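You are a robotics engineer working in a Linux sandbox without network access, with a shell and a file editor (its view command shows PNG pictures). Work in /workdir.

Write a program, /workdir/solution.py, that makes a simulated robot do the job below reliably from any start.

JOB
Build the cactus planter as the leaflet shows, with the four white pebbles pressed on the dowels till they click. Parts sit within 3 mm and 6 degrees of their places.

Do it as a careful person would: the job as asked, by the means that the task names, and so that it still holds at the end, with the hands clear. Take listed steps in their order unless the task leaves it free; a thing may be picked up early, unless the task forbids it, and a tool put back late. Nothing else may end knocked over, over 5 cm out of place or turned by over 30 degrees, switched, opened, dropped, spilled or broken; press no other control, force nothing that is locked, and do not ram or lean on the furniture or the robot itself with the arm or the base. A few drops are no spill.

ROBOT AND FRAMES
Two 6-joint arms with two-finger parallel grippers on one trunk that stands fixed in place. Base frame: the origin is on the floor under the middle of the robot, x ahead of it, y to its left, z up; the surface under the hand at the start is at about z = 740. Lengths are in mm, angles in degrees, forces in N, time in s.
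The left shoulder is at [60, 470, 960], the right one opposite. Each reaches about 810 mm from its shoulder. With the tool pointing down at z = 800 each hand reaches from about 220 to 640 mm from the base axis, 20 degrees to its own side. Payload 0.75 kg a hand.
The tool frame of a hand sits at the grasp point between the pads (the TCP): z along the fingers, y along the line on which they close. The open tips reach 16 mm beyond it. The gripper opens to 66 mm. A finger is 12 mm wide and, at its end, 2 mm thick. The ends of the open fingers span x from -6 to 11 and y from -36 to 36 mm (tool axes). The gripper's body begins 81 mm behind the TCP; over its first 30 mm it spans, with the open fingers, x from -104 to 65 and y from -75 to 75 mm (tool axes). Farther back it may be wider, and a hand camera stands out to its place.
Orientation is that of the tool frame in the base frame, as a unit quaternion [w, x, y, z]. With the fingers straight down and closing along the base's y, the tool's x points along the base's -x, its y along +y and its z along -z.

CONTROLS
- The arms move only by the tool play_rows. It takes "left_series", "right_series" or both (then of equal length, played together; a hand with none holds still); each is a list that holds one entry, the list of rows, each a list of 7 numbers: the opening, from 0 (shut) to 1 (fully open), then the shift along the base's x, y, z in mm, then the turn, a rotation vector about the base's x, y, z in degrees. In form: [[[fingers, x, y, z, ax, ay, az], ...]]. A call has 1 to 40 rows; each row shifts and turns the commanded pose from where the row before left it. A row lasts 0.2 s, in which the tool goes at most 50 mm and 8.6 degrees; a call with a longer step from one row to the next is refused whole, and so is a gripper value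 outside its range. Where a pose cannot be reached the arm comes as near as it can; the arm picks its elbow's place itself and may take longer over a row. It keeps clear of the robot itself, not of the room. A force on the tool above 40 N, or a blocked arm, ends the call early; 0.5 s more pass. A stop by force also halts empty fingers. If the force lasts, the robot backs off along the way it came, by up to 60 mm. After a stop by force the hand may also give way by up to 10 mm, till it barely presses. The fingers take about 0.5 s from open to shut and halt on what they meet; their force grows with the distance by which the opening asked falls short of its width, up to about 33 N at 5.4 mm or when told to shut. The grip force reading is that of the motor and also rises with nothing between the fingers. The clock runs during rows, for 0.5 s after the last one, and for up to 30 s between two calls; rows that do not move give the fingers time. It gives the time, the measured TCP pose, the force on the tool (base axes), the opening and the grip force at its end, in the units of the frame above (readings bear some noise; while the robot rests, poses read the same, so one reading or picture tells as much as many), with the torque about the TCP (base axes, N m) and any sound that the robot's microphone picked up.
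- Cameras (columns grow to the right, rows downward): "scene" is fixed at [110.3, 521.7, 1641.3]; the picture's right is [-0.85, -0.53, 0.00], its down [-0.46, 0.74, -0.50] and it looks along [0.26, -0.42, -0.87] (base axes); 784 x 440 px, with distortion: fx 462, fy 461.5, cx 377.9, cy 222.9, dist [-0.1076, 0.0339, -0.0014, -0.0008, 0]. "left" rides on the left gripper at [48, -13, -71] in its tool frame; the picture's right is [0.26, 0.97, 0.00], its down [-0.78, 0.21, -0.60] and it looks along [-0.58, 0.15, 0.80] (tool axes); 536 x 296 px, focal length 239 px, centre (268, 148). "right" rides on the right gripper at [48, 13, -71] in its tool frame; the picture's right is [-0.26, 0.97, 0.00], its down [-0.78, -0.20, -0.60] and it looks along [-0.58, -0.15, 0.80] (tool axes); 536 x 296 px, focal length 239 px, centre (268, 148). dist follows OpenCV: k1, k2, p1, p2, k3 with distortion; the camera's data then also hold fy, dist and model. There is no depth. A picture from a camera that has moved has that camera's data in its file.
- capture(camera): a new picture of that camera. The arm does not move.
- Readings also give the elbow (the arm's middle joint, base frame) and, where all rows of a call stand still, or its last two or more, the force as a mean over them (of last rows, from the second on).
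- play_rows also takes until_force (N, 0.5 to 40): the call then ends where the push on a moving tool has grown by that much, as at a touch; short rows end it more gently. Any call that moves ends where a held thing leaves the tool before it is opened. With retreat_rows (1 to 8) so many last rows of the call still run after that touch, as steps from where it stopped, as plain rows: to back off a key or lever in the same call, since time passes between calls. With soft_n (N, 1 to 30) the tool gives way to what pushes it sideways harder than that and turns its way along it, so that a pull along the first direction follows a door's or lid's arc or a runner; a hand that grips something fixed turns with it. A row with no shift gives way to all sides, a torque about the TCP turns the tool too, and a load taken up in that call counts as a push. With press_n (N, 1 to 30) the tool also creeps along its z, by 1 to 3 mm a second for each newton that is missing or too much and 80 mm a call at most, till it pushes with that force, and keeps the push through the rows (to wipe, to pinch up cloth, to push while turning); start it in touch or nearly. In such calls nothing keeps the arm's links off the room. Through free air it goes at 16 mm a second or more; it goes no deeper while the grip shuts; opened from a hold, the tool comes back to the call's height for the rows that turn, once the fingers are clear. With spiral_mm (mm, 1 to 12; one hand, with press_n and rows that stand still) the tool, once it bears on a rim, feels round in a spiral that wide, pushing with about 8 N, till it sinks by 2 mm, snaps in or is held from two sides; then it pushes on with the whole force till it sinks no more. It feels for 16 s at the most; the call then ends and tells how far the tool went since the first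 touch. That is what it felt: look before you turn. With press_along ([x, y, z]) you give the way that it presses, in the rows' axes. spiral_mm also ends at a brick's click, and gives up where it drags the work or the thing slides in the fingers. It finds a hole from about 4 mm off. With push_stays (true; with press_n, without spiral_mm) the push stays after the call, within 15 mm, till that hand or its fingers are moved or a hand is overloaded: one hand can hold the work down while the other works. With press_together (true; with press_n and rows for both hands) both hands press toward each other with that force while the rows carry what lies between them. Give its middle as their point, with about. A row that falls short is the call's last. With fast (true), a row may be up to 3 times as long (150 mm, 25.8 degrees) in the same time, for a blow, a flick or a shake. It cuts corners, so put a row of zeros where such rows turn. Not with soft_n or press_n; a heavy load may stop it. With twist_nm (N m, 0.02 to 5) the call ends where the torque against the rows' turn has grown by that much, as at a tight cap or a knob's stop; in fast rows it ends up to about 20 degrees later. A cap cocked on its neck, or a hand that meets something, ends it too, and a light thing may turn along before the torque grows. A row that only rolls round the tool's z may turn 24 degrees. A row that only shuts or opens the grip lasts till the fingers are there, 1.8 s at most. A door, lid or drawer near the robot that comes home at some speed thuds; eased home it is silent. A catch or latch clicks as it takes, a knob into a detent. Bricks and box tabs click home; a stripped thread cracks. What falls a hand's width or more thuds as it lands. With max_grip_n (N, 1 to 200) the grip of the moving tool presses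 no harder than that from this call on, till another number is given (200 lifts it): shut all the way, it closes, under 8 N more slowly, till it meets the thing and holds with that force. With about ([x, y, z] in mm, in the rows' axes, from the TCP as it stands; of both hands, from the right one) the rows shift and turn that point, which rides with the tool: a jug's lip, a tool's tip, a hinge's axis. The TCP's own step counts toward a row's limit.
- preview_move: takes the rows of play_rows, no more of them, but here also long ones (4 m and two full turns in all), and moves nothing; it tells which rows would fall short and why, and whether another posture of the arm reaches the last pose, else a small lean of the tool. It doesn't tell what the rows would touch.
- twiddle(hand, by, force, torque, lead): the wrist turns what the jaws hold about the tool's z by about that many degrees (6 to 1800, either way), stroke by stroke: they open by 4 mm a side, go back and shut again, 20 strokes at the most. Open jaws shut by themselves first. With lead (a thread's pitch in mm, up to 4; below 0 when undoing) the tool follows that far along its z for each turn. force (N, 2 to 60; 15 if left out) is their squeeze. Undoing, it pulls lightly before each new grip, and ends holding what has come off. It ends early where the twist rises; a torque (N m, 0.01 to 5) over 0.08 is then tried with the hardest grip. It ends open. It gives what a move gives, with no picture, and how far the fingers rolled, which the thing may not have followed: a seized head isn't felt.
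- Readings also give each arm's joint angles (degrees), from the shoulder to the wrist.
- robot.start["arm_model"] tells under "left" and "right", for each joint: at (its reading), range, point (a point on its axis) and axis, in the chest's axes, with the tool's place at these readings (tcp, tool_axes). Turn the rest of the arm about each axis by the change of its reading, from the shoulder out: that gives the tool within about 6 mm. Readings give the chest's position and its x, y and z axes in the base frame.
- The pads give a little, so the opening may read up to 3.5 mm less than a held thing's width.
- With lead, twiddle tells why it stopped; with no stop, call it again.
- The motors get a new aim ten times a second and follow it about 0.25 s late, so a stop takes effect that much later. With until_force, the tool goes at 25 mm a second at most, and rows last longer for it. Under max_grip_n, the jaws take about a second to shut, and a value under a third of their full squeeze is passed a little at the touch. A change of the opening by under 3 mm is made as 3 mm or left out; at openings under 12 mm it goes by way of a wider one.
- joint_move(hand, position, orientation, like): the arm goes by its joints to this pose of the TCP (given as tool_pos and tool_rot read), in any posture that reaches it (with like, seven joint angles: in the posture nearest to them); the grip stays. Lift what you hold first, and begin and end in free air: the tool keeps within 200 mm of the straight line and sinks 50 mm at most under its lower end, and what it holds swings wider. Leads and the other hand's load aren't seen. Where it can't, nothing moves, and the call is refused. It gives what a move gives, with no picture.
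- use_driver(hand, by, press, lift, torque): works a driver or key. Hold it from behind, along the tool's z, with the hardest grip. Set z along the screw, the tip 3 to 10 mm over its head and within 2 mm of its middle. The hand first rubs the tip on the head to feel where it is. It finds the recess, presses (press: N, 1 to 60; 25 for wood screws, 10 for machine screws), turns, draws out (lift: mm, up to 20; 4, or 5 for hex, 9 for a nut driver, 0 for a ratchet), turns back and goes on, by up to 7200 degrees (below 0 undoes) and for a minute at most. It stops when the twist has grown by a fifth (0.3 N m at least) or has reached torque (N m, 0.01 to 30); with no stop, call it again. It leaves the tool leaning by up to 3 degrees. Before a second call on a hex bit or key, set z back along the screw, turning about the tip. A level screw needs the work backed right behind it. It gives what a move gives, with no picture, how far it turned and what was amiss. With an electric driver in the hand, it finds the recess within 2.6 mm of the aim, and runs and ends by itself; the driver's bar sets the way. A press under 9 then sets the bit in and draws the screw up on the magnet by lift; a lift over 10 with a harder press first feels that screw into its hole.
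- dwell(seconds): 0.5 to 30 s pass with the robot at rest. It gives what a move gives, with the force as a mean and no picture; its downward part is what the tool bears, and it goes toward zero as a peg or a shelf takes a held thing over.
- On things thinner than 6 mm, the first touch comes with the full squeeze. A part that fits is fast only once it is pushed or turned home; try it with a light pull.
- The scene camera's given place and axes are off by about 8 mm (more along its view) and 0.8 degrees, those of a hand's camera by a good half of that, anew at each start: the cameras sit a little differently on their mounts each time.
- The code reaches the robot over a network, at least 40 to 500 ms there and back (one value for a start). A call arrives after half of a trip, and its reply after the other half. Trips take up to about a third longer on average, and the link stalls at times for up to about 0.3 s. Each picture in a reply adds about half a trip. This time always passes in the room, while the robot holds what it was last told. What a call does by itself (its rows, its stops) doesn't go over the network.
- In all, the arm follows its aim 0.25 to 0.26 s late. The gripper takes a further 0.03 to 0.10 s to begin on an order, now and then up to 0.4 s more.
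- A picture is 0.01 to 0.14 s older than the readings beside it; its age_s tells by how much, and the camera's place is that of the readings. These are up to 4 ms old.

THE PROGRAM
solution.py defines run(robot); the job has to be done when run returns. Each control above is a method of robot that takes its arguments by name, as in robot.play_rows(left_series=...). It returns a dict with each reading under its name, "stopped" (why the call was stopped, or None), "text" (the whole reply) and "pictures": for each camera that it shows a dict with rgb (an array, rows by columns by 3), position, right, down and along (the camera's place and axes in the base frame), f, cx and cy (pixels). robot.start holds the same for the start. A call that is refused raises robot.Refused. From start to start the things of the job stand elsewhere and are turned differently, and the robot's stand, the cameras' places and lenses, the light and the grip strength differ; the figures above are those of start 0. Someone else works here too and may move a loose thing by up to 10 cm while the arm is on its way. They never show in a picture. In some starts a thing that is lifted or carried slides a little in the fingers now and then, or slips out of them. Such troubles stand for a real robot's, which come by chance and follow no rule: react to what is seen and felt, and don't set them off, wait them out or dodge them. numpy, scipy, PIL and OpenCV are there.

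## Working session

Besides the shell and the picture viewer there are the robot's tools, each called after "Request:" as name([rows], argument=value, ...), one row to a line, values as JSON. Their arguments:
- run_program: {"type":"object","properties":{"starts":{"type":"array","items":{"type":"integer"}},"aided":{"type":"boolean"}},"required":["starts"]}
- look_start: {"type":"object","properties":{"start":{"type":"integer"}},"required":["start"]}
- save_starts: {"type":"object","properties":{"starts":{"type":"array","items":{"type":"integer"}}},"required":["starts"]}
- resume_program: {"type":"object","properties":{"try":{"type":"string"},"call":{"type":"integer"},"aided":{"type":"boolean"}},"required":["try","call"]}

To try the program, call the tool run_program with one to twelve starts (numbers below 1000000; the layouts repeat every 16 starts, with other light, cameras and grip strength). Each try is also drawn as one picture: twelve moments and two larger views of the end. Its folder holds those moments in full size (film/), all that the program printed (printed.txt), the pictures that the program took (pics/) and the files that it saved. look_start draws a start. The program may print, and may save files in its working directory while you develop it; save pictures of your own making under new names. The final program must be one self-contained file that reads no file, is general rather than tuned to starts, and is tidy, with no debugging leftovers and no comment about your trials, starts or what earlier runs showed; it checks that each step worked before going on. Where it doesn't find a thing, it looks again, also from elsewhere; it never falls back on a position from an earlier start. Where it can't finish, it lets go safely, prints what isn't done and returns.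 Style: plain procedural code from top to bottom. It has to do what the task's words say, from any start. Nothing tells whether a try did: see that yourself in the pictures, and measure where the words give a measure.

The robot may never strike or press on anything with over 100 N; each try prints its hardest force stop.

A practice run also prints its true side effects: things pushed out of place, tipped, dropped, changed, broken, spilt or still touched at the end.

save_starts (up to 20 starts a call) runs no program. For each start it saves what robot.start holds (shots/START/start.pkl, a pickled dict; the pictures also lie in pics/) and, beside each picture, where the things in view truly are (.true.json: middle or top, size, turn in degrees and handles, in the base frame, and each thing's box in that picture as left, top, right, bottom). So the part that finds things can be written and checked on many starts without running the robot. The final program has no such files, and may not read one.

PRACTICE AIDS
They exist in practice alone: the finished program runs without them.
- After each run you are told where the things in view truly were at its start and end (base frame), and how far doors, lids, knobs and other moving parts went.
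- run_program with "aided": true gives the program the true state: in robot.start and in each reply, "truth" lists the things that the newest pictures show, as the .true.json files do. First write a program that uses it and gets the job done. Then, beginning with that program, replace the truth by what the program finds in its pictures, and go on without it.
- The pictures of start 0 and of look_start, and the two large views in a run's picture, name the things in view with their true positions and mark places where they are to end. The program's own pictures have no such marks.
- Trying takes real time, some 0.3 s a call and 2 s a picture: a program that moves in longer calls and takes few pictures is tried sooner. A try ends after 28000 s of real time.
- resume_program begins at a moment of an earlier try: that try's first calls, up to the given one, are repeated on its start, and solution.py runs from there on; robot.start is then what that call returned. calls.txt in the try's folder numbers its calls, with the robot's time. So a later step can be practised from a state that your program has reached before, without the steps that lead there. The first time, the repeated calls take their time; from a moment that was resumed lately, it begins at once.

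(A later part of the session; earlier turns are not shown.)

```bash
cd /workdir && cat src/p8*.py
```

```text
# ---------------------------------------------------------------- taking and putting

SLIP_DOUBT = np.r_[0, 6 * DEG, 0, 3, 0, 3]
TRIES = 3  # how often a seated part is pressed or checked
CLICK = 2.0  # how far a pebble is pressed to click
ENTRY = [50, 37, 24, 10, 39, STEM]  # how far above their seats the parts of each stage begin to enter
DEPTHS = [(43, -1), (30, -1), (17, -1), (CLICK,), (32, 19, 0), (9.5, -1)]  # and where they are checked on their way in
TIP = np.array([PAD_X, 0.0, 15.5])
SEARCH = [(0, 0), (0, 0), (1.7, 0), (-1.7, 0), (0, 1.7), (0, -1.7)]  # where to try a seat, along and across the hand


def tie(world, thing, holder, doubt):
    """Gives the thing a new holder and leaves it where it is."""
    pose = pose_of(thing)
    thing.holder = holder
    thing.pose = inverse(holder_frame(thing)) @ pose
    loosen(world, thing, doubt)


def level_out(world, thing):
    """Sets a loose thing exactly level on its ground if that is how it lies; returns the doubt that suits it."""
    pose, kind = thing.pose, thing.kind
    if thing.holder is not None:
        return doubts(2, 0.5, 0.3, 1)
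    level = flat_pose(*pose[:3, 3], yaw_of(pose)) @ turn(0, np.pi * (pose[2, 2] < 0))
    corners = apply(level, CORNERS[kind])
    highest = ground_under(world, corners[corners[:, 2] < corners[:, 2].min() + 1]).max()
    if abs(pose[2, 2]) < np.cos(12 * DEG) or kind != "base" and ground_under(world, pose[:3, 3] + 3 * circle(8)).min() < highest:
        return doubts(2.5, 1, 2, 2) if kind in STONES else doubts(4, 1, 3, 4)
    thing.pose = set_down(world, kind, level)
    return doubts(4, 0.2, 0.1, 1.5 if kind in STONES else 4)


def grip_doubt(kind):
    """How far gripping may move a thing from where it is thought to be, in the tool frame."""
    if kind in CACTI:
        return np.r_[np.array([2, 1.5, 3]) * DEG, 1, 0.5, 0.8]
    return np.r_[np.array([0.5, 0.7, 3 if kind == "pebble" else 0.7]) * DEG, 0.6, 0.5, 0.5]


def align(world, arm, tool, point, slack):
    """Brings a point of the tool frame down to its place in fine steps, and within slack of it sideways."""
    for _ in range(10):
        lack = miss(arm, tool, point)
        say("  align", lack[:3] / DEG, lack[3:]) #dev
        if lack[5] > -1.5 and length(lack[3:5]) + 50 * abs(lack[2]) < slack:
            break
        inch(world, arm, raised(tool, max(-lack[5] - 6, 0)), point)
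        slack += 0.06


def lower(world, arm, tool, point, stride, wiggles=()):
    """Lowers the tool to its pose by strides, wiggling where it catches; returns how far above it the hand has stuck."""
    lag, gap, wiggles = 0, -miss(arm, tool, point)[5], list(wiggles)
    while gap > 1:
        step = min(max(gap, 2.5), stride) * (lag < (stride + 1 if gap > 2.5 else 4))
        if step:
            inch(world, arm, raised(tool, gap - step), point, int(step / 3) + 1)
        elif wiggles and gap > 2.5:
            say("  wiggle", gap, miss(arm, tool, point)[3:]) #dev
            wiggle(world, arm, point, wiggles.pop(0))
        else:
            break
        before, gap = gap, -miss(arm, tool, point)[5]
        lag = max(lag + step - 1.5 * max(before - gap, 0), 0)
        say("  lower", miss(arm, tool, point)[:3] / DEG, miss(arm, tool, point)[3:], "lag", lag) #dev
    return gap


def rise(world, arm, height):
    slide(world, arm, raised(tool_of(arm), height), 9)


def withdraw(world, arm):
    """Lifts the empty hand straight up to where its fingers are free to move."""
    rise(world, arm, max(40, 6 - room_under(world, arm, tool_of(arm)[None])[0]))


def let_go(world, arm):
    """Stops pushing, opens the fingers and lifts them clear."""
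    arm.held, arm.lead = None, np.zeros(6)
    play(world, arm, [aim_for(arm.joints)] * 2)
    set_opening(world, arm, arm.opening + 2 * SPARE + 2)
    withdraw(world, arm)


def grip(world, thing, goals):
    """Looks at the thing and grips it in the way that suits one of the goal poses best."""
    way = best_way(world, thing, *goals)
    for _ in range(3):
        if not np.isfinite(way.cost):
            raise Trouble(f"the {thing.kind} is out of reach")
        planned, before = way, pose_of(thing)
        way.arm.order = min(way.span + 2 * SPARE, FULL_OPENING)
        points = np.tile(apply(before, way.point) if thing is not world.base else before[:3, 3], (2, 1, 1))
        if thing.kind.endswith("slat"):  # once it is held, the end under the camera is out of sight
            points[0] = max(apply(before, both_ends(thing.kind, 0)), key=lambda end: end @ way.tool[:3, 0])
        travel_to(world, way.arm, vantage(world, way.arm, np.array([way.tool] * 2), points, 0, [0, 4])[0])
        views = [look(world, way.arm)]
        say("take", thing.kind, way.arm.hand, "cost", way.cost) #dev
        if refit(world, views, [(thing, level_out(world, thing))], 6) < 0.4:
            raise Trouble(f"the {thing.kind} is not where it was")
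        way = best_way(world, thing, *goals)
        if way.cost > planned.cost + 1 and length((pose_of(thing) - before)[:3, 3]) < 4:
            way = planned
            way.tool = pose_of(thing) @ inverse(before) @ way.tool
        if np.isfinite(way.cost) and way.arm is planned.arm and length(step_of(inverse(planned.tool) @ way.tool)[:3]) < 20 * DEG:
            break
    else:
        raise Trouble(f"the {thing.kind} cannot be made out")
    arm, top = way.arm, apply(pose_of(thing), CORNERS[thing.kind])[:, 2].max()
    travel_to(world, arm, raised(way.tool, top - way.tool[2, 3] + TIP_Z + 15))
    before = apply(pose_of(thing), way.point)
    views.append(look(world, arm))
    refit(world, views if thing.kind.endswith("slat") else views[1:], [(thing, level_out(world, thing) * [1, 1, 0.4, 0.3, 0.3, 1])], 2)
    seen, share = support(world, views[1:], [thing])
    if seen > 60 and share < 0.3:
        raise Trouble(f"the {thing.kind} is not where it was")
    tool = shift(*(apply(pose_of(thing), way.point) - before)) @ way.tool
    slide(world, arm, raised(tool, 6), 7)
    align(world, arm, tool, [PAD_X, 0, 8], 2.5)
    set_opening(world, arm, 0)
    say(" grip", arm.opening, "of", way.width, "tilt", np.arcsin(-tool[2, 0]) / DEG, "joints", arm.joints / DEG) #dev
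    if not -max(5, 0.28 * way.width) < arm.opening - way.width < 3:
        let_go(world, arm)
        raise Trouble(f"the {thing.kind} was not gripped")
    arm.held = thing
    if thing is not world.base:
        view = look(world, arm)
        tie(world, thing, arm, grip_doubt(thing.kind))
        point, gripped = apply(thing.pose, way.point), inverse(way.hold)
        pitch = step_of(thing.pose @ way.hold)[1]
        thing.pose = shift(point[0], 0, point[2]) @ turn(1, pitch) @ shift(*-apply(gripped, way.point)) @ gripped
        skewed = 3 if way.span > way.width else 1
        refit(world, [view], [(thing, skewed * grip_doubt(thing.kind))], 1 + skewed)
        world.robot.report(world, "gripped", thing) #dev
    return way


def take(world, thing, goals):
    way = grip(world, thing, goals)
    rise(world, way.arm, 35)
    check_hold(world, way.arm, look(world, way.arm))
    return way


def check_hold(world, arm, view):
    """Follows the held thing if the picture shows that it has slid in the fingers; returns its support."""
    thing, pads = arm.held, shift(PAD_X, 0, 4)
    slips = [pads @ shift(x, 0, z) @ turn(1, pitch * DEG) @ inverse(pads)
             for pitch in (0, -10, 10, -20, 20) for x in (0, -7, 7) for z in (0, -6, 6)]
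    seen, share = support(world, [view], [thing])
    for moves, gain in ((slips[:1], 0.02 + 10 / max(seen, 1)), (slips[1:], 0.18)):
        if share + gain < 0.97:
            fit = best_fit(world, [view], [thing], [(move @ thing.pose, grip_doubt(thing.kind) + SLIP_DOUBT) for move in moves], 5)
            if fit.share > share + gain:
                say("  SLID", thing.kind, len(moves), share, fit.share, step_of(fit.pose @ inverse(thing.pose))[:3] / DEG, (fit.pose - thing.pose)[:3, 3]) #dev
                thing.pose, share = fit.pose, fit.share
                loosen(world, thing, grip_doubt(thing.kind))
    say("  hold", thing.kind, seen, share) #dev
    return share


def put_down(world, arm, goal):
    """Lays the held part down at the goal and looks how it has settled; returns the part as it is now known."""
    thing = arm.held
    travel_to(world, arm, raised(goal @ inverse(thing.pose), 30))
    check_hold(world, arm, look(world, arm))
    tool = goal @ inverse(thing.pose)
    if length(miss(arm, raised(tool, 30), TIP)[3:]) > 35:
        raise Trouble(f"the {thing.kind} cannot be brought to where it was to be put down")
    slide(world, arm, raised(tool, 10), 7)
    lower(world, arm, tool, TIP, 4)
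    tie(world, thing, None, BASE_DOUBT)
    let_go(world, arm)
    return study(world, thing)


def set_aside(world, arm):
    """Puts the held part down wherever that is easiest, if need be just as it hangs from the fingers."""
    thing, hold, heights = arm.held, inverse(arm.held.pose), height_map(world, [arm.held])
    fingers = finger_points(min(arm.opening + 2 * SPARE, FULL_OPENING))
    turns = turn(2, [0, np.pi]) if thing.kind in STONES else likenesses(thing.kind)[0]
    goals, costs = [], []
    for rest, rest_cost in [*zip(*ways_to_rest(thing)), (pose_from((TOOL_DOWN @ thing.pose)[:3, :3], np.zeros(3)), 8)]:
        poses, place_costs = free_places(world, thing, world.base.pose, rest)
        for likeness in turns:
            lifts = np.maximum(1.5 - headroom(heights, poses @ likeness @ hold, fingers), 0)
            goals.append(poses @ likeness + np.multiply.outer(lifts, shift(z=1) - np.eye(4)))
            costs.append(rest_cost + place_costs + lifts / 2)
    cost, _, number = best_ending(arm, heights, hold[None], np.zeros(1), arm.opening, np.concatenate(goals), np.concatenate(costs))
    if not np.isfinite(cost):
        raise Trouble(f"there is no room to put the {thing.kind} down")
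    put_down(world, arm, np.concatenate(goals)[number])


def rake(world, thing):
    """Pushes a part that cannot be gripped where it lies over to better ground, with the shut fingertips."""
    centre, around, everything = thing.pose[:3, 3], height_map(world, [thing]), height_map(world)
    points, fingers = apply(thing.pose, np.vstack([piece.points for piece in SHAPES[thing.kind]])), finger_points(0)
    turns = (turn(2, np.arange(18) * 20 * DEG)[:, None] @ turn(1, TILTS[::2]) @ TOOL_DOWN @ shift(*-TIP)).reshape(-1, 4, 4)
    plans = []
    for way in circle(12):
        behind = ((centre - points) @ way).max()
        tools = np.array([shift(*centre + way * along) @ turns for along in np.linspace(-behind - 14, 45 - min(behind, 25), 8)])
        lifts = np.max([2 - headroom(widened(around, 1), stop, fingers) for stop in tools], 0).clip(-3)
        tools[..., 2, 3] += lifts
        clear = np.min([headroom(widened(everything, 3), stop, BODY_POINTS) for stop in tools], 0) > 3
        clear &= (headroom(everything, tools[0], fingers) > 0) & (lifts < 0.8 * (points[:, 2].max() - centre[2]))
        ahead = points + way * np.arange(15, 60, 10)[:, None, None]
        blocked = (height_at(around, ahead) > ahead[..., 2] + 2) | (ahead[..., 0] < FRONT_EDGE)
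        cost = pick_cost(world, thing, shift(*45 * way) @ thing.pose) + 200 * blocked.mean() + behind / 20 + world.dice.uniform()
        for arm in world.arms.values():
            costs = np.where(clear, cost + strain(arm, tools).mean(0) + lifts / 4 + 3 * turns[:, 2, 2], np.inf)
            plans.append((costs.min(), arm, tools[:, costs.argmin()]))
    cost, arm, tools = min(plans, key=lambda plan: plan[0])
    say("rake", thing.kind, cost, arm.hand, tools[0, :3, 3], tools[-1, :3, 3], tools[0, :3, 2]) #dev
    if not np.isfinite(cost):
        raise Trouble(f"the {thing.kind} is out of reach")
    arm.order = 0
    travel_to(world, arm, raised(tools[0], 45))
    slide(world, arm, raised(tools[0], 6), 7)
    align(world, arm, tools[0], TIP, 2.5)
    slide(world, arm, tools[-1], 4)
    withdraw(world, arm)
    return study(world, thing)


def move_part(world, thing, site, seats):
    """Moves a loose part to where, and to lie as, it can be fitted into one of the seats once the base is at the site."""
    say("move part", thing.kind) #dev
    goals = stopovers(world, thing, site, seats)
    if not np.isfinite(best_way(world, thing, *goals).cost):
        return rake(world, thing)
    way = take(world, thing, goals)
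    return put_down(world, way.arm, way.goal)


# ---------------------------------------------------------------- fitting the parts

def both_ends(kind, z):
    reach = max(CORNERS[kind][:, 0].max() - 15, 0)
    return np.array([[-reach, 0, z], [reach, 0, z]])


def sight_seat(world, arm, seat, tool):
    """Looks at the seat from two sides with the hand turned as it will be there."""
    ends = apply(world.base.pose @ seat.pose, both_ends(seat.kind, ENTRY[seat.stage] - 20))
    pairs = [[vantage(world, arm, tool, end, column, columns[0] == columns[1]) for end, column in zip(ends, columns)]
             for columns in ((-0.5, 0.5), (0.5, -0.5), (0.5, 0.5), (-0.5, -0.5))]
    views = []
    for pose, _ in min(pairs, key=lambda pair: pair[0][1] + pair[1][1]):
        travel_to(world, arm, pose)
        views.append(look(world, arm))
    check_hold(world, arm, views[-1])
    if refit_planter(world, views, 5) < 0.4:
        raise Trouble("the planter is not where it was")


def nearest_likeness(kind, pose, wanted):
    turns = likenesses(kind)[0]
    return turns[length((pose @ turns - wanted).reshape(-1, 16)).argmin()]


def leave_in(world, arm, seat, likeness):
    """Lets the held part go in its seat."""
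    seat.thing = arm.held
    seat.thing.holder, seat.thing.pose = world.base, seat.pose @ likeness if seat.kind in STONES else seat.pose.copy()
    loosen(world, seat.thing, PLAY[seat.stage])
    let_go(world, arm)


def fit_in(world, arm, seat, goal):
    """Slides the held part into its seat and lets go; if it will not go in, it stays in the hand."""
    thing, entry, clicks = arm.held, ENTRY[seat.stage], world.clicks
    likeness = nearest_likeness(thing.kind, world.base.pose @ seat.pose, goal)
    feet = both_ends(thing.kind, CORNERS[thing.kind][:, 2].min())
    search, lengthwise = list(SEARCH), 0.0

    def tool(height):
        pose = world.base.pose @ seat.pose @ shift(lengthwise, 0, height) @ likeness @ inverse(thing.pose)
        return shift(*turn(2, yaw_of(pose))[:2, :2] @ search[0]) @ pose

    def foot():
        return apply(thing.pose @ inverse(likeness), feet.mean(0))

    def heights():
        """How far each end of the part is above its seat."""
        return apply(inverse(world.base.pose @ seat.pose) @ pose_of(thing) @ inverse(likeness), feet)[:, 2] - feet[:, 2]

    def sinks_to(height):
        lower(world, arm, tool(height), foot(), 9 if height < 1 and entry > 20 else 3, (2.5, 4))
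        check_hold(world, arm, look(world, arm))
        say(" depth", height, heights() - height, "joints", (arm.joints / DEG).round()) #dev
        return heights().max() < height + 3.9

    for _ in range(2 if thing.kind == "pebble" else len(SEARCH)):
        ends = np.array([tool(entry), tool(0)])
        if not np.isfinite(strain(arm, ends)).all() or headroom(height_map(world, [thing]), ends, BODY_POINTS).min() < 0:
            say(" no way with this hold") #dev
            return
        sight_seat(world, arm, seat, tool(entry))
        travel_to(world, arm, tool(entry + 28))
        slide(world, arm, tool(entry + 12), 6)
        if check_hold(world, arm, look(world, arm)) < 0.35:
            return
        align(world, arm, tool(entry + 5), foot(), 0.8)
        world.robot.report(world, "aligned", thing) #dev
        if all(sinks_to(height) for height in DEPTHS[seat.stage]):
            seat.done, seat.tries = thing.kind.endswith("slat") or thing.kind == "pebble" and world.clicks > clicks, 0
            leave_in(world, arm, seat, likeness)
            views = [look(world, arm)]
            refit_planter(world, views, 3)
            world.robot.report(world, "SEATED", thing) #dev
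            if not confirm(world, seat, views):
                raise Trouble(f"a {thing.kind} did not stay in its seat")
            return
        world.robot.report(world, "FAILED", thing) #dev
        first, second = heights()
        if abs(first - second) > 4:  # one end has caught; askew, the part would wedge and lift the planter
            slide(world, arm, tool(max(first, second)), 3)
        if abs(first - second) > 4 and thing.kind == "bed":
            lengthwise += 1.8 * np.sign(first - second)
        else:
            search.append(search.pop(0))
        rise(world, arm, tool(entry + 25)[2, 3] - tool_of(arm)[2, 3])
        check_hold(world, arm, look(world, arm))


def straighten(world, seat):
    """Looks whether the bed or a cactus sits right; if not, grips it again and shifts or turns it in its seat."""
    thing = seat.thing
    seat.tries += 1
    if not confirm(world, seat, []):
        raise Trouble(f"the {thing.kind} has left its seat")
    likeness = turn(2, np.pi * (np.cos(yaw_of(thing.pose)) < 0))
    off = step_of(inverse(seat.pose @ likeness) @ thing.pose)
    world.robot.report(world, "CHECKED", thing) #dev
    say(" off", off[2] / DEG, off[3:]) #dev
    seat.done = abs(off[2]) < (4.2 if thing.kind in ("bed", "flat cactus") else 5.5) * DEG and length(off[3:5]) < 1.9
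    if seat.done or seat.tries == TRIES:
        return
    arm = grip(world, thing, ((world.base.pose @ seat.pose @ likeness)[None], np.zeros(1))).arm
    tool, point = world.base.pose @ seat.pose @ likeness @ inverse(thing.pose), thing.pose[:3, 3]
    try:
        rise(world, arm, 8)
        slide(world, arm, raised(tool, 8), 2)
        align(world, arm, raised(tool, 3), point, 0.6)
        lower(world, arm, tool, point, 3)
    finally:
        leave_in(world, arm, seat, likeness)


def press_home(world, seat):
    """Presses a pebble down with the lower edge of the shut fingertips until it clicks."""
    def top():
        return apply(world.base.pose @ seat.pose, [0, 0, PEBBLE / 2 + CLICK])

    seat.tries += 1
    edges = TIP - np.outer(np.sign(TILTS), [4.5, 0, 0])
    holds = turn(1, TILTS) @ TOOL_DOWN @ np.array([shift(*-edge) for edge in edges])
    spins = turn(2, np.arange(24) * 15 * DEG)
    goals = shift(*top() + 6 * UP) @ spins
    plans = []
    for arm in world.arms.values():
        detours = 0.3 * length(joints_for(arm.true, goals @ TOOL_DOWN) - arm.joints)
        plans.append((*best_ending(arm, height_map(world), holds, (TILTS / (20 * DEG)) ** 2, 0, goals, detours), arm))
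    _, i, j, arm = min(plans, key=lambda plan: plan[0])
    arm.order = 0
    travel_to(world, arm, vantage(world, arm, goals[j] @ holds[i], top())[0])
    refit_planter(world, [look(world, arm)], 5)
    tool = shift(*top()) @ spins[j] @ holds[i]
    travel_to(world, arm, raised(tool, 30))
    clicks = world.clicks
    for _ in range(3):
        slide(world, arm, raised(tool, 16), 7)
        align(world, arm, raised(tool, 6), edges[i], 1.5)
        lower(world, arm, raised(tool, -8), edges[i], 3)
        start = arm.aim
        say(" touch", miss(arm, tool, edges[i])[3:], "tilt", TILTS[i] / DEG) #dev
        for _ in range(5):
            if world.clicks > clicks or arm.load > 30:
                break
            push(world, arm, edges[i], 7)
            say(" push", miss(arm, tool, edges[i])[3:], world.robot.last[arm.hand + "_ft_force"]) #dev
        play(world, arm, np.linspace(arm.aim, start, 4)[1:])
        withdraw(world, arm)
        world.robot.report(world, "PRESSED", seat.thing) #dev
        if world.clicks > clicks:
            seat.done = True
            return
    raise Trouble("a pebble did not click")
```

```bash
cd /workdir && cat src/p9*.py
```

```text
# ---------------------------------------------------------------- the job

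PATIENCE = 6000.0  # seconds after which no further step is begun


def drag(world, way):
    """Slides the base over the table by the dowel in the hand, and looks where it has got to."""
    arm, base = way.arm, world.base
    hold = inverse(base.pose) @ tool_of(arm)
    tools = np.array([raised(between(base.pose, way.goal, share), -1.5) @ hold for share in np.linspace(0, 1, 13)[1:]])
    glide(world, arm, np.clip(joints_for(arm.true, tools), JOINT_LOW, JOINT_HIGH), 8)
    base.pose = way.goal
    let_go(world, arm)
    find_base(world, look_around(world, base.pose[:3, 3]), around(base.pose[:3, 3], 150))
    say("dragged", step_of(inverse(way.goal) @ base.pose) / ([DEG] * 3 + [1] * 3)) #dev


def can_drag(world, site):
    world.base.handles = DOWELS[handles(world.base.pose, site[None])[0]]
    return np.isfinite(best_way(world, world.base, site[None], np.zeros(1)).cost)


def bring_base(world):
    """Drags the base to where the arms reach all of its seats, after clearing its way."""
    for _ in range(8):
        sites, costs = ranked_sites(world)
        site = next((site for site in sites[costs < costs[-1] - 1][:30] if can_drag(world, site)), None)
        if site is None:
            break
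        blocking = [thing for thing in loose_parts(world) if in_the_way(world, thing, site[None])[0]]
        say("site", site[:2, 3], yaw_of(site) / DEG, costs[0], "stay", costs[-1], str([thing.kind for thing in blocking])) #dev
        if blocking:
            move_part(world, study(world, blocking[0]), site, [seat for seat in world.seats if seat.kind == blocking[0].kind])
        else:
            drag(world, grip(world, world.base, (site[None], np.zeros(1))))
    if world.base.pose[1, 0] > 0:
        world.base.pose = world.base.pose @ turn(2, np.pi)


def next_pair(world, seats):
    """Shares the loose parts out among these seats; returns the part and the seat that had best be done first."""
    pairs = []
    for kind in sorted({seat.kind for seat in seats}):
        own, things = [seat for seat in seats if seat.kind == kind], [thing for thing in loose_parts(world) if thing.kind == kind]
        poses = [world.base.pose @ seat.pose for seat in own]
        costs = np.array([[min(best_way(world, thing, *goals_at(kind, [pose])).cost, 30 + length((pose - thing.pose)[:3, 3]) / 100)
                           for pose in poses] for thing in things]).reshape(-1, len(own))
        for i, j in zip(*linear_sum_assignment(costs)):
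            lying = kind in CACTI and not proper(things[i])  # it needs the room that the others would take
            pairs.append((costs[i, j] + 100 * lying, things[i], own[j]))
    if not pairs:
        raise Trouble(f"a {seats[0].kind} is not to be seen")
    return max(pairs, key=lambda pair: pair[0])[1:]


def fill(world, thing, seat):
    """Brings a loose part into its seat, if need be by way of places where it is turned or changes hands."""
    if thing.kind in (*STONES, "bed"):
        thing = study(world, thing)
    goals = goals_at(seat.kind, [world.base.pose @ seat.pose])
    for _ in range(5):
        if best_way(world, thing, *goals).cost < RELAY_ONLY and (thing.kind != "pebble" or proper(thing)):
            way = take(world, thing, goals)
            fit_in(world, way.arm, seat, way.goal)
            if way.arm.held:
                set_aside(world, way.arm)
            return
        thing = move_part(world, thing, world.base.pose, [seat])
    raise Trouble(f"a {thing.kind} does not get to where it can be fitted from")


def park(world):
    """Empties both hands and takes them out of the way."""
    for arm in world.arms.values():
        if arm.held and (arm.held is world.base or arm.opening < 3):
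            if arm.held is not world.base:
                forget(world, arm.held)
            let_go(world, arm)
        if arm.held:
            rise(world, arm, 30)
            set_aside(world, arm)
    for arm in sorted(world.arms.values(), key=lambda arm: -length(arm.joints - PARKED)):
        glide(world, arm, route(world, arm, PARKED))
        set_opening(world, arm, FULL_OPENING)


def open_seats(world):
    return [seat for seat in world.seats if seat.thing is None or not seat.done and seat.tries < TRIES]


def build(world):
    """Goes on with the leaflet's steps in their order; last, the cacti and then the bed are set straight."""
    while open_seats(world) and world.time < PATIENCE:
        world.robot.keep(world) #dev
        seats = open_seats(world)
        empty = [seat for seat in seats if seat.thing is None]
        unclicked = [seat for seat in seats if seat.thing and seat.kind == "pebble"]
        if unclicked:
            press_home(world, unclicked[0])
        elif empty:
            fill(world, *next_pair(world, [seat for seat in empty if seat.stage == empty[0].stage]))
        else:
            straighten(world, seats[-1])


def step_back(world):
    """Empties the hands and leaves them well clear, with a camera on the planter."""
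    try:
        park(world)
        if world.base:
            arm, point = world.arms["right"], world.base.pose[:3, 3]
            travel_to(world, arm, vantage(world, arm, turn(2, np.arange(0, 120, 20) * DEG) @ TOOL_DOWN, point + 140 * UP)[0])
    except (Trouble, world.robot.Refused) as trouble:
        print(f"Letting go, since {trouble}.")
        for arm in world.arms.values():
            world.robot.play_rows(**{arm.hand + "_series": [[[1, 0, 0, 0, 0, 0, 0]] * 3 + [[1, 0, 0, 20, 0, 0, 0]] * 4]})


def run(robot):
    world = new_world(robot)
    wake(world)
    for _ in range(15):
        try:
            park(world)
            survey(world)
            if not open_seats(world):
                break
            if not riders(world, world.base):
                bring_base(world)
            build(world)
        except (Trouble, robot.Refused, np.linalg.LinAlgError) as trouble:
            print(f"Looking again, since {trouble}.")
            world.setbacks += 1
            say("TROUBLE", robot.n, str(trouble)) #dev
        if world.time > PATIENCE:
            break
    step_back(world)
    for seat in world.seats:
        if seat.thing is None:
            print(f"Not done: a {seat.kind} is not in its place.")
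        elif not seat.done:
            print("Not done: a pebble was not heard to click." if seat.kind == "pebble" else f"Not done: the {seat.kind} sits askew.")
    if all(seat.thing and seat.done for seat in world.seats):
        print("The planter is built.")
```

```bash
cd /workdir && cat src/p4*.py
```

```text
# ---------------------------------------------------------------- what is known

ARM_DOUBT = np.r_[np.array([1.0, 0.6, 0.8, 2.4, 1.5, 2.0]) * DEG,  # joint offsets
                  np.full(3, 0.4 * DEG), 4, 4, 4,  # camera mount
                  np.full(3, 0.25 * DEG), 4, 3, 2,  # shoulder
                  1, 1]  # upper arm and forearm
VIEW_DOUBT = np.r_[np.full(3, 0.06 * DEG), np.full(3, 0.25)]
SIZE_DOUBT = 0.3  # how far a whole outline may lie outside or inside the shape
GLARE = 0.12  # pixels by which the bright side of an edge spreads over the dark side


def new_world(robot):
    """The unknowns are both arms' calibration and every thing's pose.

    spread is their covariance, drift how far they have been moved since it was last updated."""
    doubt = np.r_[ARM_DOUBT, ARM_DOUBT, np.ones(6 * 22)]
    world = SimpleNamespace(robot=robot, arms={hand: new_arm(hand) for hand in HANDS}, things=[],
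                            spread=np.diag(doubt**2), drift=np.zeros(len(doubt)), clutter=np.full((1, 1), TABLE),
                            base=None, seats=leaflet(), clicks=0, surveys=0, setbacks=0, dice=np.random.default_rng(0))
    for i, arm in enumerate(world.arms.values()):
        arm.slot = slice(20 * i, 20 * i + 20)
    note(world, robot.start)
    return world


def doubts(across, height, lean, yaw):
    """Standard deviations of a pose, from mm and degrees."""
    return np.array([lean * DEG, lean * DEG, yaw * DEG, across, across, height])


def loosen(world, thing, doubt):
    """Forgets how well the thing's pose was known."""
    world.spread[thing.slot, :] = world.spread[:, thing.slot] = world.drift[thing.slot] = 0
    world.spread[thing.slot, thing.slot] = np.diag(doubt**2)


def add_thing(world, kind, pose, doubt):
    """A thing's pose is given in the frame of its holder: the room, an arm's tool or another thing."""
    first = min(set(range(40, len(world.spread), 6)) - {thing.slot.start for thing in world.things})
    thing = SimpleNamespace(kind=kind, pose=pose, holder=None, slot=slice(first, first + 6))
    world.things.append(thing)
    loosen(world, thing, doubt)
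    return thing


def forget(world, thing):
    world.things = [other for other in world.things if other is not thing]


def riders(world, thing):
    return [other for other in world.things if other.holder is thing]


def holder_frame(thing, view=None):
    if thing.holder is None:
        return np.eye(4)
    if not hasattr(thing.holder, "hand"):
        return pose_of(thing.holder, view)
    if view is not None and view.arm is thing.holder:
        return tool_at(view.arm.true, view.joints)
    return tool_of(thing.holder)


def pose_of(thing, view=None):
    return holder_frame(thing, view) @ thing.pose


# ---------------------------------------------------------------- pictures

def stated_camera(picture):
    return pose_from(np.array([picture[way] for way in ("right", "down", "along")]).T, picture["position"])


def new_view(arm, picture):
    return SimpleNamespace(arm=arm, joints=joints_for(arm.stated, stated_camera(picture) @ inverse(arm.stated.mount)),
                           opening=arm.opening, rgb=np.ascontiguousarray(picture["rgb"], np.uint8),
                           focus=picture["f"], middle=np.array([picture["cx"], picture["cy"]]) - 0.5)


def camera_of(view):
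    return tool_at(view.arm.true, view.joints) @ view.arm.true.mount


def pixels_of(view, camera, points):
    """Where points show in the picture; those behind the camera fall far outside it."""
    seen = (points - camera[:3, 3]) @ camera[:3, :3]
    pixels = seen[..., :2] / np.maximum(seen[..., 2:], 1) * view.focus + view.middle
    return np.where(seen[..., 2:] > 15, pixels, -1e4)


def pixel_rays(view, camera, stride):
    rows, columns = np.mgrid[0:view.rgb.shape[0]:stride, 0:view.rgb.shape[1]:stride]
    pixels = np.c_[columns.ravel(), rows.ravel()] + (stride - 1) / 2
    return np.c_[(pixels - view.middle) / view.focus, np.ones(len(pixels))] @ camera[:3, :3].T, rows.shape


def sample(image, pixels):
    """The image's values at an array of pixels with two leading axes; 0 outside it."""
    pixels = np.clip(pixels, -100, 2000).astype(np.float32)
    return cv2.remap(image, pixels[..., 0], pixels[..., 1], cv2.INTER_LINEAR)


def mask_fingers(view, margin=1.0):
    """view.clear becomes 1 where the fingers leave the picture free."""
    rays, shape = pixel_rays(view, view.arm.true.mount, 4)
    clear = np.ones(len(rays), np.float32)
    for side, pieces in FINGERS.items():
        for piece in pieces:
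            hits = hit_distances(piece, shift(y=side * view.opening / 2), view.arm.true.mount[:3, 3], rays, margin)
            clear[np.isfinite(hits)] = 0
    view.clear = cv2.resize(clear.reshape(shape), view.rgb.shape[1::-1])


# hue in degrees, its tolerance, and the least saturation
HUES = {"blue": (152, 32, 0.16), "orange": (-37, 17, 0.36), "red": (2, 17, 0.3), "pink": (29, 13, 0.35),
        "yellow": (-83, 12, 0.42), "lime": (-107, 12, 0.27), "green": (-130, 15, 0.24), "teal": (-151, 14, 0.22),
        "wood": (-60, 14, 0.31)}


def ramp(values, zero, one):
    return np.clip((values - zero) / (one - zero), 0, 1)


def table_colour(views):
    """The colour that the bare table has in one camera."""
    grid = np.stack(np.meshgrid(np.arange(320, 620, 8), np.arange(-500, 500, 8), [TABLE]), -1)[:, :, 0]
    colours = []
    for view in views:
        pixels = pixels_of(view, camera_of(view), grid)
        colours.append(sample(view.rgb, pixels)[sample(view.clear, pixels) > 0.99])
    colours = np.concatenate(colours).astype(float) + 1
    warmth = colours[:, 0] / colours[:, 2]
    colours = colours[(warmth > 1.08) & (warmth < 1.7) & (colours[:, 1] > 90)]
    if len(colours) < 500:
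        raise Trouble("the table is not to be seen")
    unclipped = colours[colours.max(1) < 250]
    return np.median(unclipped if len(unclipped) > 200 else colours, 0)


def paint(view):
    """view.maps tells for each colour how much each pixel looks like it, from 0 to 255."""
    smooth = cv2.GaussianBlur(view.rgb.astype(np.float32), (0, 0), 0.7)
    red, green, blue = cv2.split(np.log(smooth / view.arm.table_colour.astype(np.float32) + 0.04))
    across, upward = red - green + 0.09, blue - green - 0.17
    hue, saturation = np.degrees(np.arctan2(upward, across)), np.hypot(across, upward)
    light = np.maximum(red, np.maximum(green, blue - 0.17))
    maps = {name: ramp(abs((hue - middle + 180) % 360 - 180), 1.3 * width, 0.7 * width)
            * ramp(saturation, 0.8 * least, 1.2 * least) for name, (middle, width, least) in HUES.items()}
    maps["blue"] *= ramp(light, -1.1, -0.7)
    maps["dark"] = np.maximum(ramp(light, -0.45, -0.75) * (1 - maps["orange"]), maps["red"])
    maps["white"] = ramp(saturation, 0.18, 0.09) * ramp(light, -0.6, -0.3)
    table = ramp(np.hypot(red - green, blue - green), 0.12, 0.06) * ramp(light, -0.8, -0.5)
    maps["pebble"] = 0.4 * maps["white"] + 0.6 * ramp(blue, -0.4, 0.6)
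    maps["bare"] = np.maximum(table, ramp(smooth[..., 1], 235, 248))
    grain = cv2.GaussianBlur(abs(green - cv2.medianBlur(green, 5)), (0, 0), 4)
    maps["gravel"] = ramp(grain, 0.006, 0.018) * ramp(cv2.GaussianBlur(saturation, (0, 0), 3), 0.3, 0.22) \
        * ramp(cv2.GaussianBlur(light, (0, 0), 3), -0.7, -0.4)
    maps["planter"] = np.maximum(maps["orange"], np.maximum(maps["dark"], maps["gravel"]))
    view.maps = {name: (values * 255).astype(np.uint8) for name, values in maps.items()}


# ---------------------------------------------------------------- fitting outlines

def hidden(world, view, eye, points):
    """Which points lie behind a known thing."""
    out = np.zeros(len(points), bool)
    for thing in world.things:
        pose = pose_of(thing, view)
        for piece in SHAPES[thing.kind]:
            out |= hit_distances(piece, pose, eye, points - eye, -0.3) < 0.995
    return out


def outline(world, view, things):
    """Visible points on the outlines of the things, with the outward direction in the picture."""
    camera = camera_of(view)
    eye = camera[:3, 3]
    parts = []
    for number, thing in enumerate(things):
        pose = pose_of(thing, view)
        local_eye = apply(inverse(pose), eye)
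        for piece in SHAPES[thing.kind]:
            facing = np.einsum("nij,nj->ni", piece.faces, local_eye - piece.points) > 0
            rim = facing[:, 0] != facing[:, 1]
            points, ways = piece.points[rim], piece.ways[rim]
            outward = np.cross(ways, points - local_eye)
            outward *= (np.sign(((points - piece.centre) * outward).sum(1)) / length(outward))[:, None]
            points = points + piece.rounding * (outward - piece.faces[rim].sum(1))
            parts.append((np.full(len(points), number), np.full(len(points), COLOURS.index(piece.colour)), points,
                          apply(pose, points), ways @ pose[:3, :3].T, outward @ pose[:3, :3].T))
    owner, colour, local, points, ways, outward = map(np.concatenate, zip(*parts))
    pixels = pixels_of(view, camera, points)
    keep = sample(view.clear, pixels[None])[0] > 0.5
    keep[keep] = ~hidden(world, view, eye, points[keep])
    normals = (outward @ camera[:3, :3])[:, :2]
    span = np.minimum(length(pixels_of(view, camera, points + ways) - pixels), 20)
    scale = view.focus / length(points - eye)
    return SimpleNamespace(owner=owner[keep], colour=colour[keep], local=local[keep], pixels=pixels[keep],
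                           normals=normals[keep] / length(normals[keep])[:, None], span=span[keep], scale=scale[keep])


def find_edges(world, view, things, reach):
    """Looks up to reach pixels to both sides of each outline point for the true edge.

    Far searches go by where the piece's colour ends, near ones by the sharpest change there."""
    edges = outline(world, view, things)
    rows = np.arange(len(edges.owner))
    edges.off, edges.trust = np.zeros(len(rows)), np.zeros(len(rows))
    if not len(rows):
        return edges
    stride, width = max(0.5, reach / 12), 5
    steps = int(reach / stride) + width + 1
    offsets = np.arange(-steps, steps + 1) * stride
    inner = slice(width, -width)
    lines = edges.pixels[:, None] + edges.normals[:, None] * offsets[:, None]
    beside = edges.normals[:, None, ::-1] * [1, -1]
    colours = sum(sample(view.rgb, lines + beside * k).astype(np.float32) for k in (-1, 0, 1)) / 3
    change = (np.roll(colours, -1, 1) - np.roll(colours, 1, 1))[:, inner]
    contrast = length(change)
    ends = np.zeros(contrast.shape, np.float32)
    for index in np.unique(edges.colour):
        name, own = COLOURS[index], edges.colour == index
        if name == "hole":
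            contrast[own] = np.maximum(change[own].sum(2), 0) / np.sqrt(3)
        if name in view.maps:
            step = np.r_[np.ones(width), 0, -np.ones(width)][None] / width / 255
            ends[own] = cv2.filter2D(sample(view.maps[name], lines[own]), cv2.CV_32F, step)[:, inner]
        else:
            ends[own] = np.minimum(contrast[own] / 40, 1)
    clear = cv2.erode(sample(view.clear, lines), np.ones((1, 7)))[:, inner] > 0.6
    signal = ends if reach > 4 else contrast
    peaks = (signal >= np.roll(signal, 1, 1)) & (signal >= np.roll(signal, -1, 1)) & clear
    peaks[:, [0, -1]] = False
    strength = peaks * (ends if reach > 4 else contrast * np.clip(ends + 0.2, 0, 1))
    best = np.clip((strength * np.exp(-0.5 * (offsets[inner] / reach) ** 2)).argmax(1), 1, signal.shape[1] - 2)
    low, peak, high = (signal[rows, best + k] for k in (-1, 0, 1))
    edges.off = offsets[inner][best] + stride * np.clip((high - low) / (4 * peak - 2 * low - 2 * high + 1e-3), -1, 1)
    edges.off += GLARE * np.sign(change[rows, best].sum(1))
    edges.trust = ramp(strength[rows, best], *((0.2, 0.6) if reach > 4 else (1.5, 7)))
    edges.span *= clear[:, clear.shape[1] // 2]
    return edges


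def influence(world, view, thing, origin):
    """How each unknown, and last the view's own error, moves the thing against the camera."""
    arm = view.arm
    out = np.zeros((6, len(world.spread) + 6))
    out[:, -6:] = twists(camera_of(view), origin)
    own = out[:, arm.slot]
    own[:, 6:12] = -out[:, -6:]
    while True:
        frame = holder_frame(thing, view).copy()
        frame[:3, 3] = pose_of(thing, view)[:3, 3]
        out[:, thing.slot] = twists(frame, origin)
        if thing.holder is None or hasattr(thing.holder, "hand"):
            break
        thing = thing.holder
    if thing.holder is arm:
        out[:, -6:] = 0
        return out
    links = arm_links(arm.true, view.joints)
    own[:, :6] = -joint_twists(arm.true, view.joints, origin)
    own[:, 12:18] = -twists(arm.true.shoulder, origin)
    own[3:, 18:] = -np.c_[links[1][:3, 2], links[2][:3, 0]]
    return out


def misfits(view, camera, pose, edges, rows):
    """How far outline points lie outside their edges, and how that grows as the thing moves."""
    points = apply(pose, edges.local[rows])
    seen = (points - camera[:3, 3]) @ camera[:3, :3]
    normals = edges.normals[rows]
    slopes = seen[:, :2] / seen[:, 2:]
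    errors = ((slopes * view.focus + view.middle - edges.pixels[rows]) * normals).sum(1) - edges.off[rows]
    pull = (np.c_[normals, -(normals * slopes).sum(1)] * view.focus / seen[:, 2:]) @ camera[:3, :3].T
    return errors, np.c_[np.cross(points - pose[:3, 3], pull), pull]


def solve_out(matrix, vector, doubt):
    """Normal equations without their last unknowns, which have this doubt."""
    n = len(matrix) - len(doubt)
    gain = np.linalg.solve(matrix[n:, n:] + np.diag(doubt**-2.0), matrix[n:, :n]).T
    return matrix[:n, :n] - gain @ matrix[n:, :n], vector[:n] - gain @ vector[n:]


def view_equations(world, view, things, edges, blur):
    camera = camera_of(view)
    size = len(world.spread) + 6
    matrix, vector = np.zeros((size, size)), np.zeros(size)
    for number, thing in enumerate(things):
        rows = (edges.owner == number) & (edges.trust > 0)
        if rows.sum() < 4:
            continue
        pose = pose_of(thing, view)
        errors, slopes = misfits(view, camera, pose, edges, rows)
        weights = edges.trust[rows] * np.minimum(edges.span[rows] / 3, 1) / (1 + (errors / (1.6 * blur)) ** 2) ** 2 / blur**2
        holes = edges.colour[rows] == COLOURS.index("hole")
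        slopes = np.c_[slopes, slopes, edges.scale[rows] * holes, edges.scale[rows] * ~holes]
        shape_doubt = np.r_[np.full(3, 0.1 / length(CORNERS[thing.kind]).max()), np.full(3, 0.1), SIZE_DOUBT, SIZE_DOUBT]
        small, side = solve_out(slopes.T @ (slopes * weights[:, None]), slopes.T @ (weights * errors), shape_doubt)
        moves = influence(world, view, thing, pose[:3, 3])
        matrix += moves.T @ small @ moves
        vector += moves.T @ side
    return solve_out(matrix, vector, VIEW_DOUBT)


def take_step(world, step):
    world.drift += step
    for arm in world.arms.values():
        build, change = arm.true, step[arm.slot]
        build.offsets = build.offsets + change[:6]
        build.mount = build.mount @ nudge(change[6:12])
        build.shoulder = build.shoulder @ nudge(change[12:18])
        build.upper += change[18]
        build.fore += change[19]
    for thing in world.things:
        place = thing.pose[:3, 3] + step[thing.slot][3:]
        thing.pose = nudge(step[thing.slot]) @ thing.pose
        thing.pose[:3, 3] = place


def adjust(world, views, things, reaches, learn=True):
    """Fits the calibration and the things' poses to the edges in the views, from coarse to fine."""
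    prior = np.linalg.inv(world.spread)
    for reach in reaches:
        found = [find_edges(world, view, things, reach) for view in views]
        for blur in (reach / 2, reach / 3):
            matrix, vector = prior.copy(), prior @ world.drift
            for view, edges in zip(views, found):
                more_matrix, more_vector = view_equations(world, view, things, edges, blur)
                matrix += more_matrix
                vector += more_vector
            take_step(world, -np.linalg.solve(matrix, vector))
    if learn:
        spread = np.linalg.inv(matrix)
        world.spread = (spread + spread.T) / 2
        world.drift[:] = 0


def support(world, views, things):
    """The length, in pixels, of the things' visible outline, and the share of it that lies on edges."""
    seen = matched = 0.0
    for view in views:
        edges = find_edges(world, view, things, 2.5)
        seen += edges.span.sum()
        matched += (edges.span * edges.trust * ramp(abs(edges.off) / np.maximum(1, 0.7 * edges.scale), 1.6, 0.6)).sum()
    return seen, matched / max(seen, 1)


def snapshot(world):
    return (world.spread.copy(), world.drift.copy(), [(arm, copy(arm.true)) for arm in world.arms.values()],
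            [(thing, thing.pose, thing.holder) for thing in world.things])


def restore(world, saved):
    spread, drift, builds, things = saved
    world.spread, world.drift = spread.copy(), drift.copy()
    world.things = [thing for thing, _, _ in things]
    for arm, build in builds:
        arm.true = copy(build)
    for thing, pose, holder in things:
        thing.pose, thing.holder = pose, holder
```

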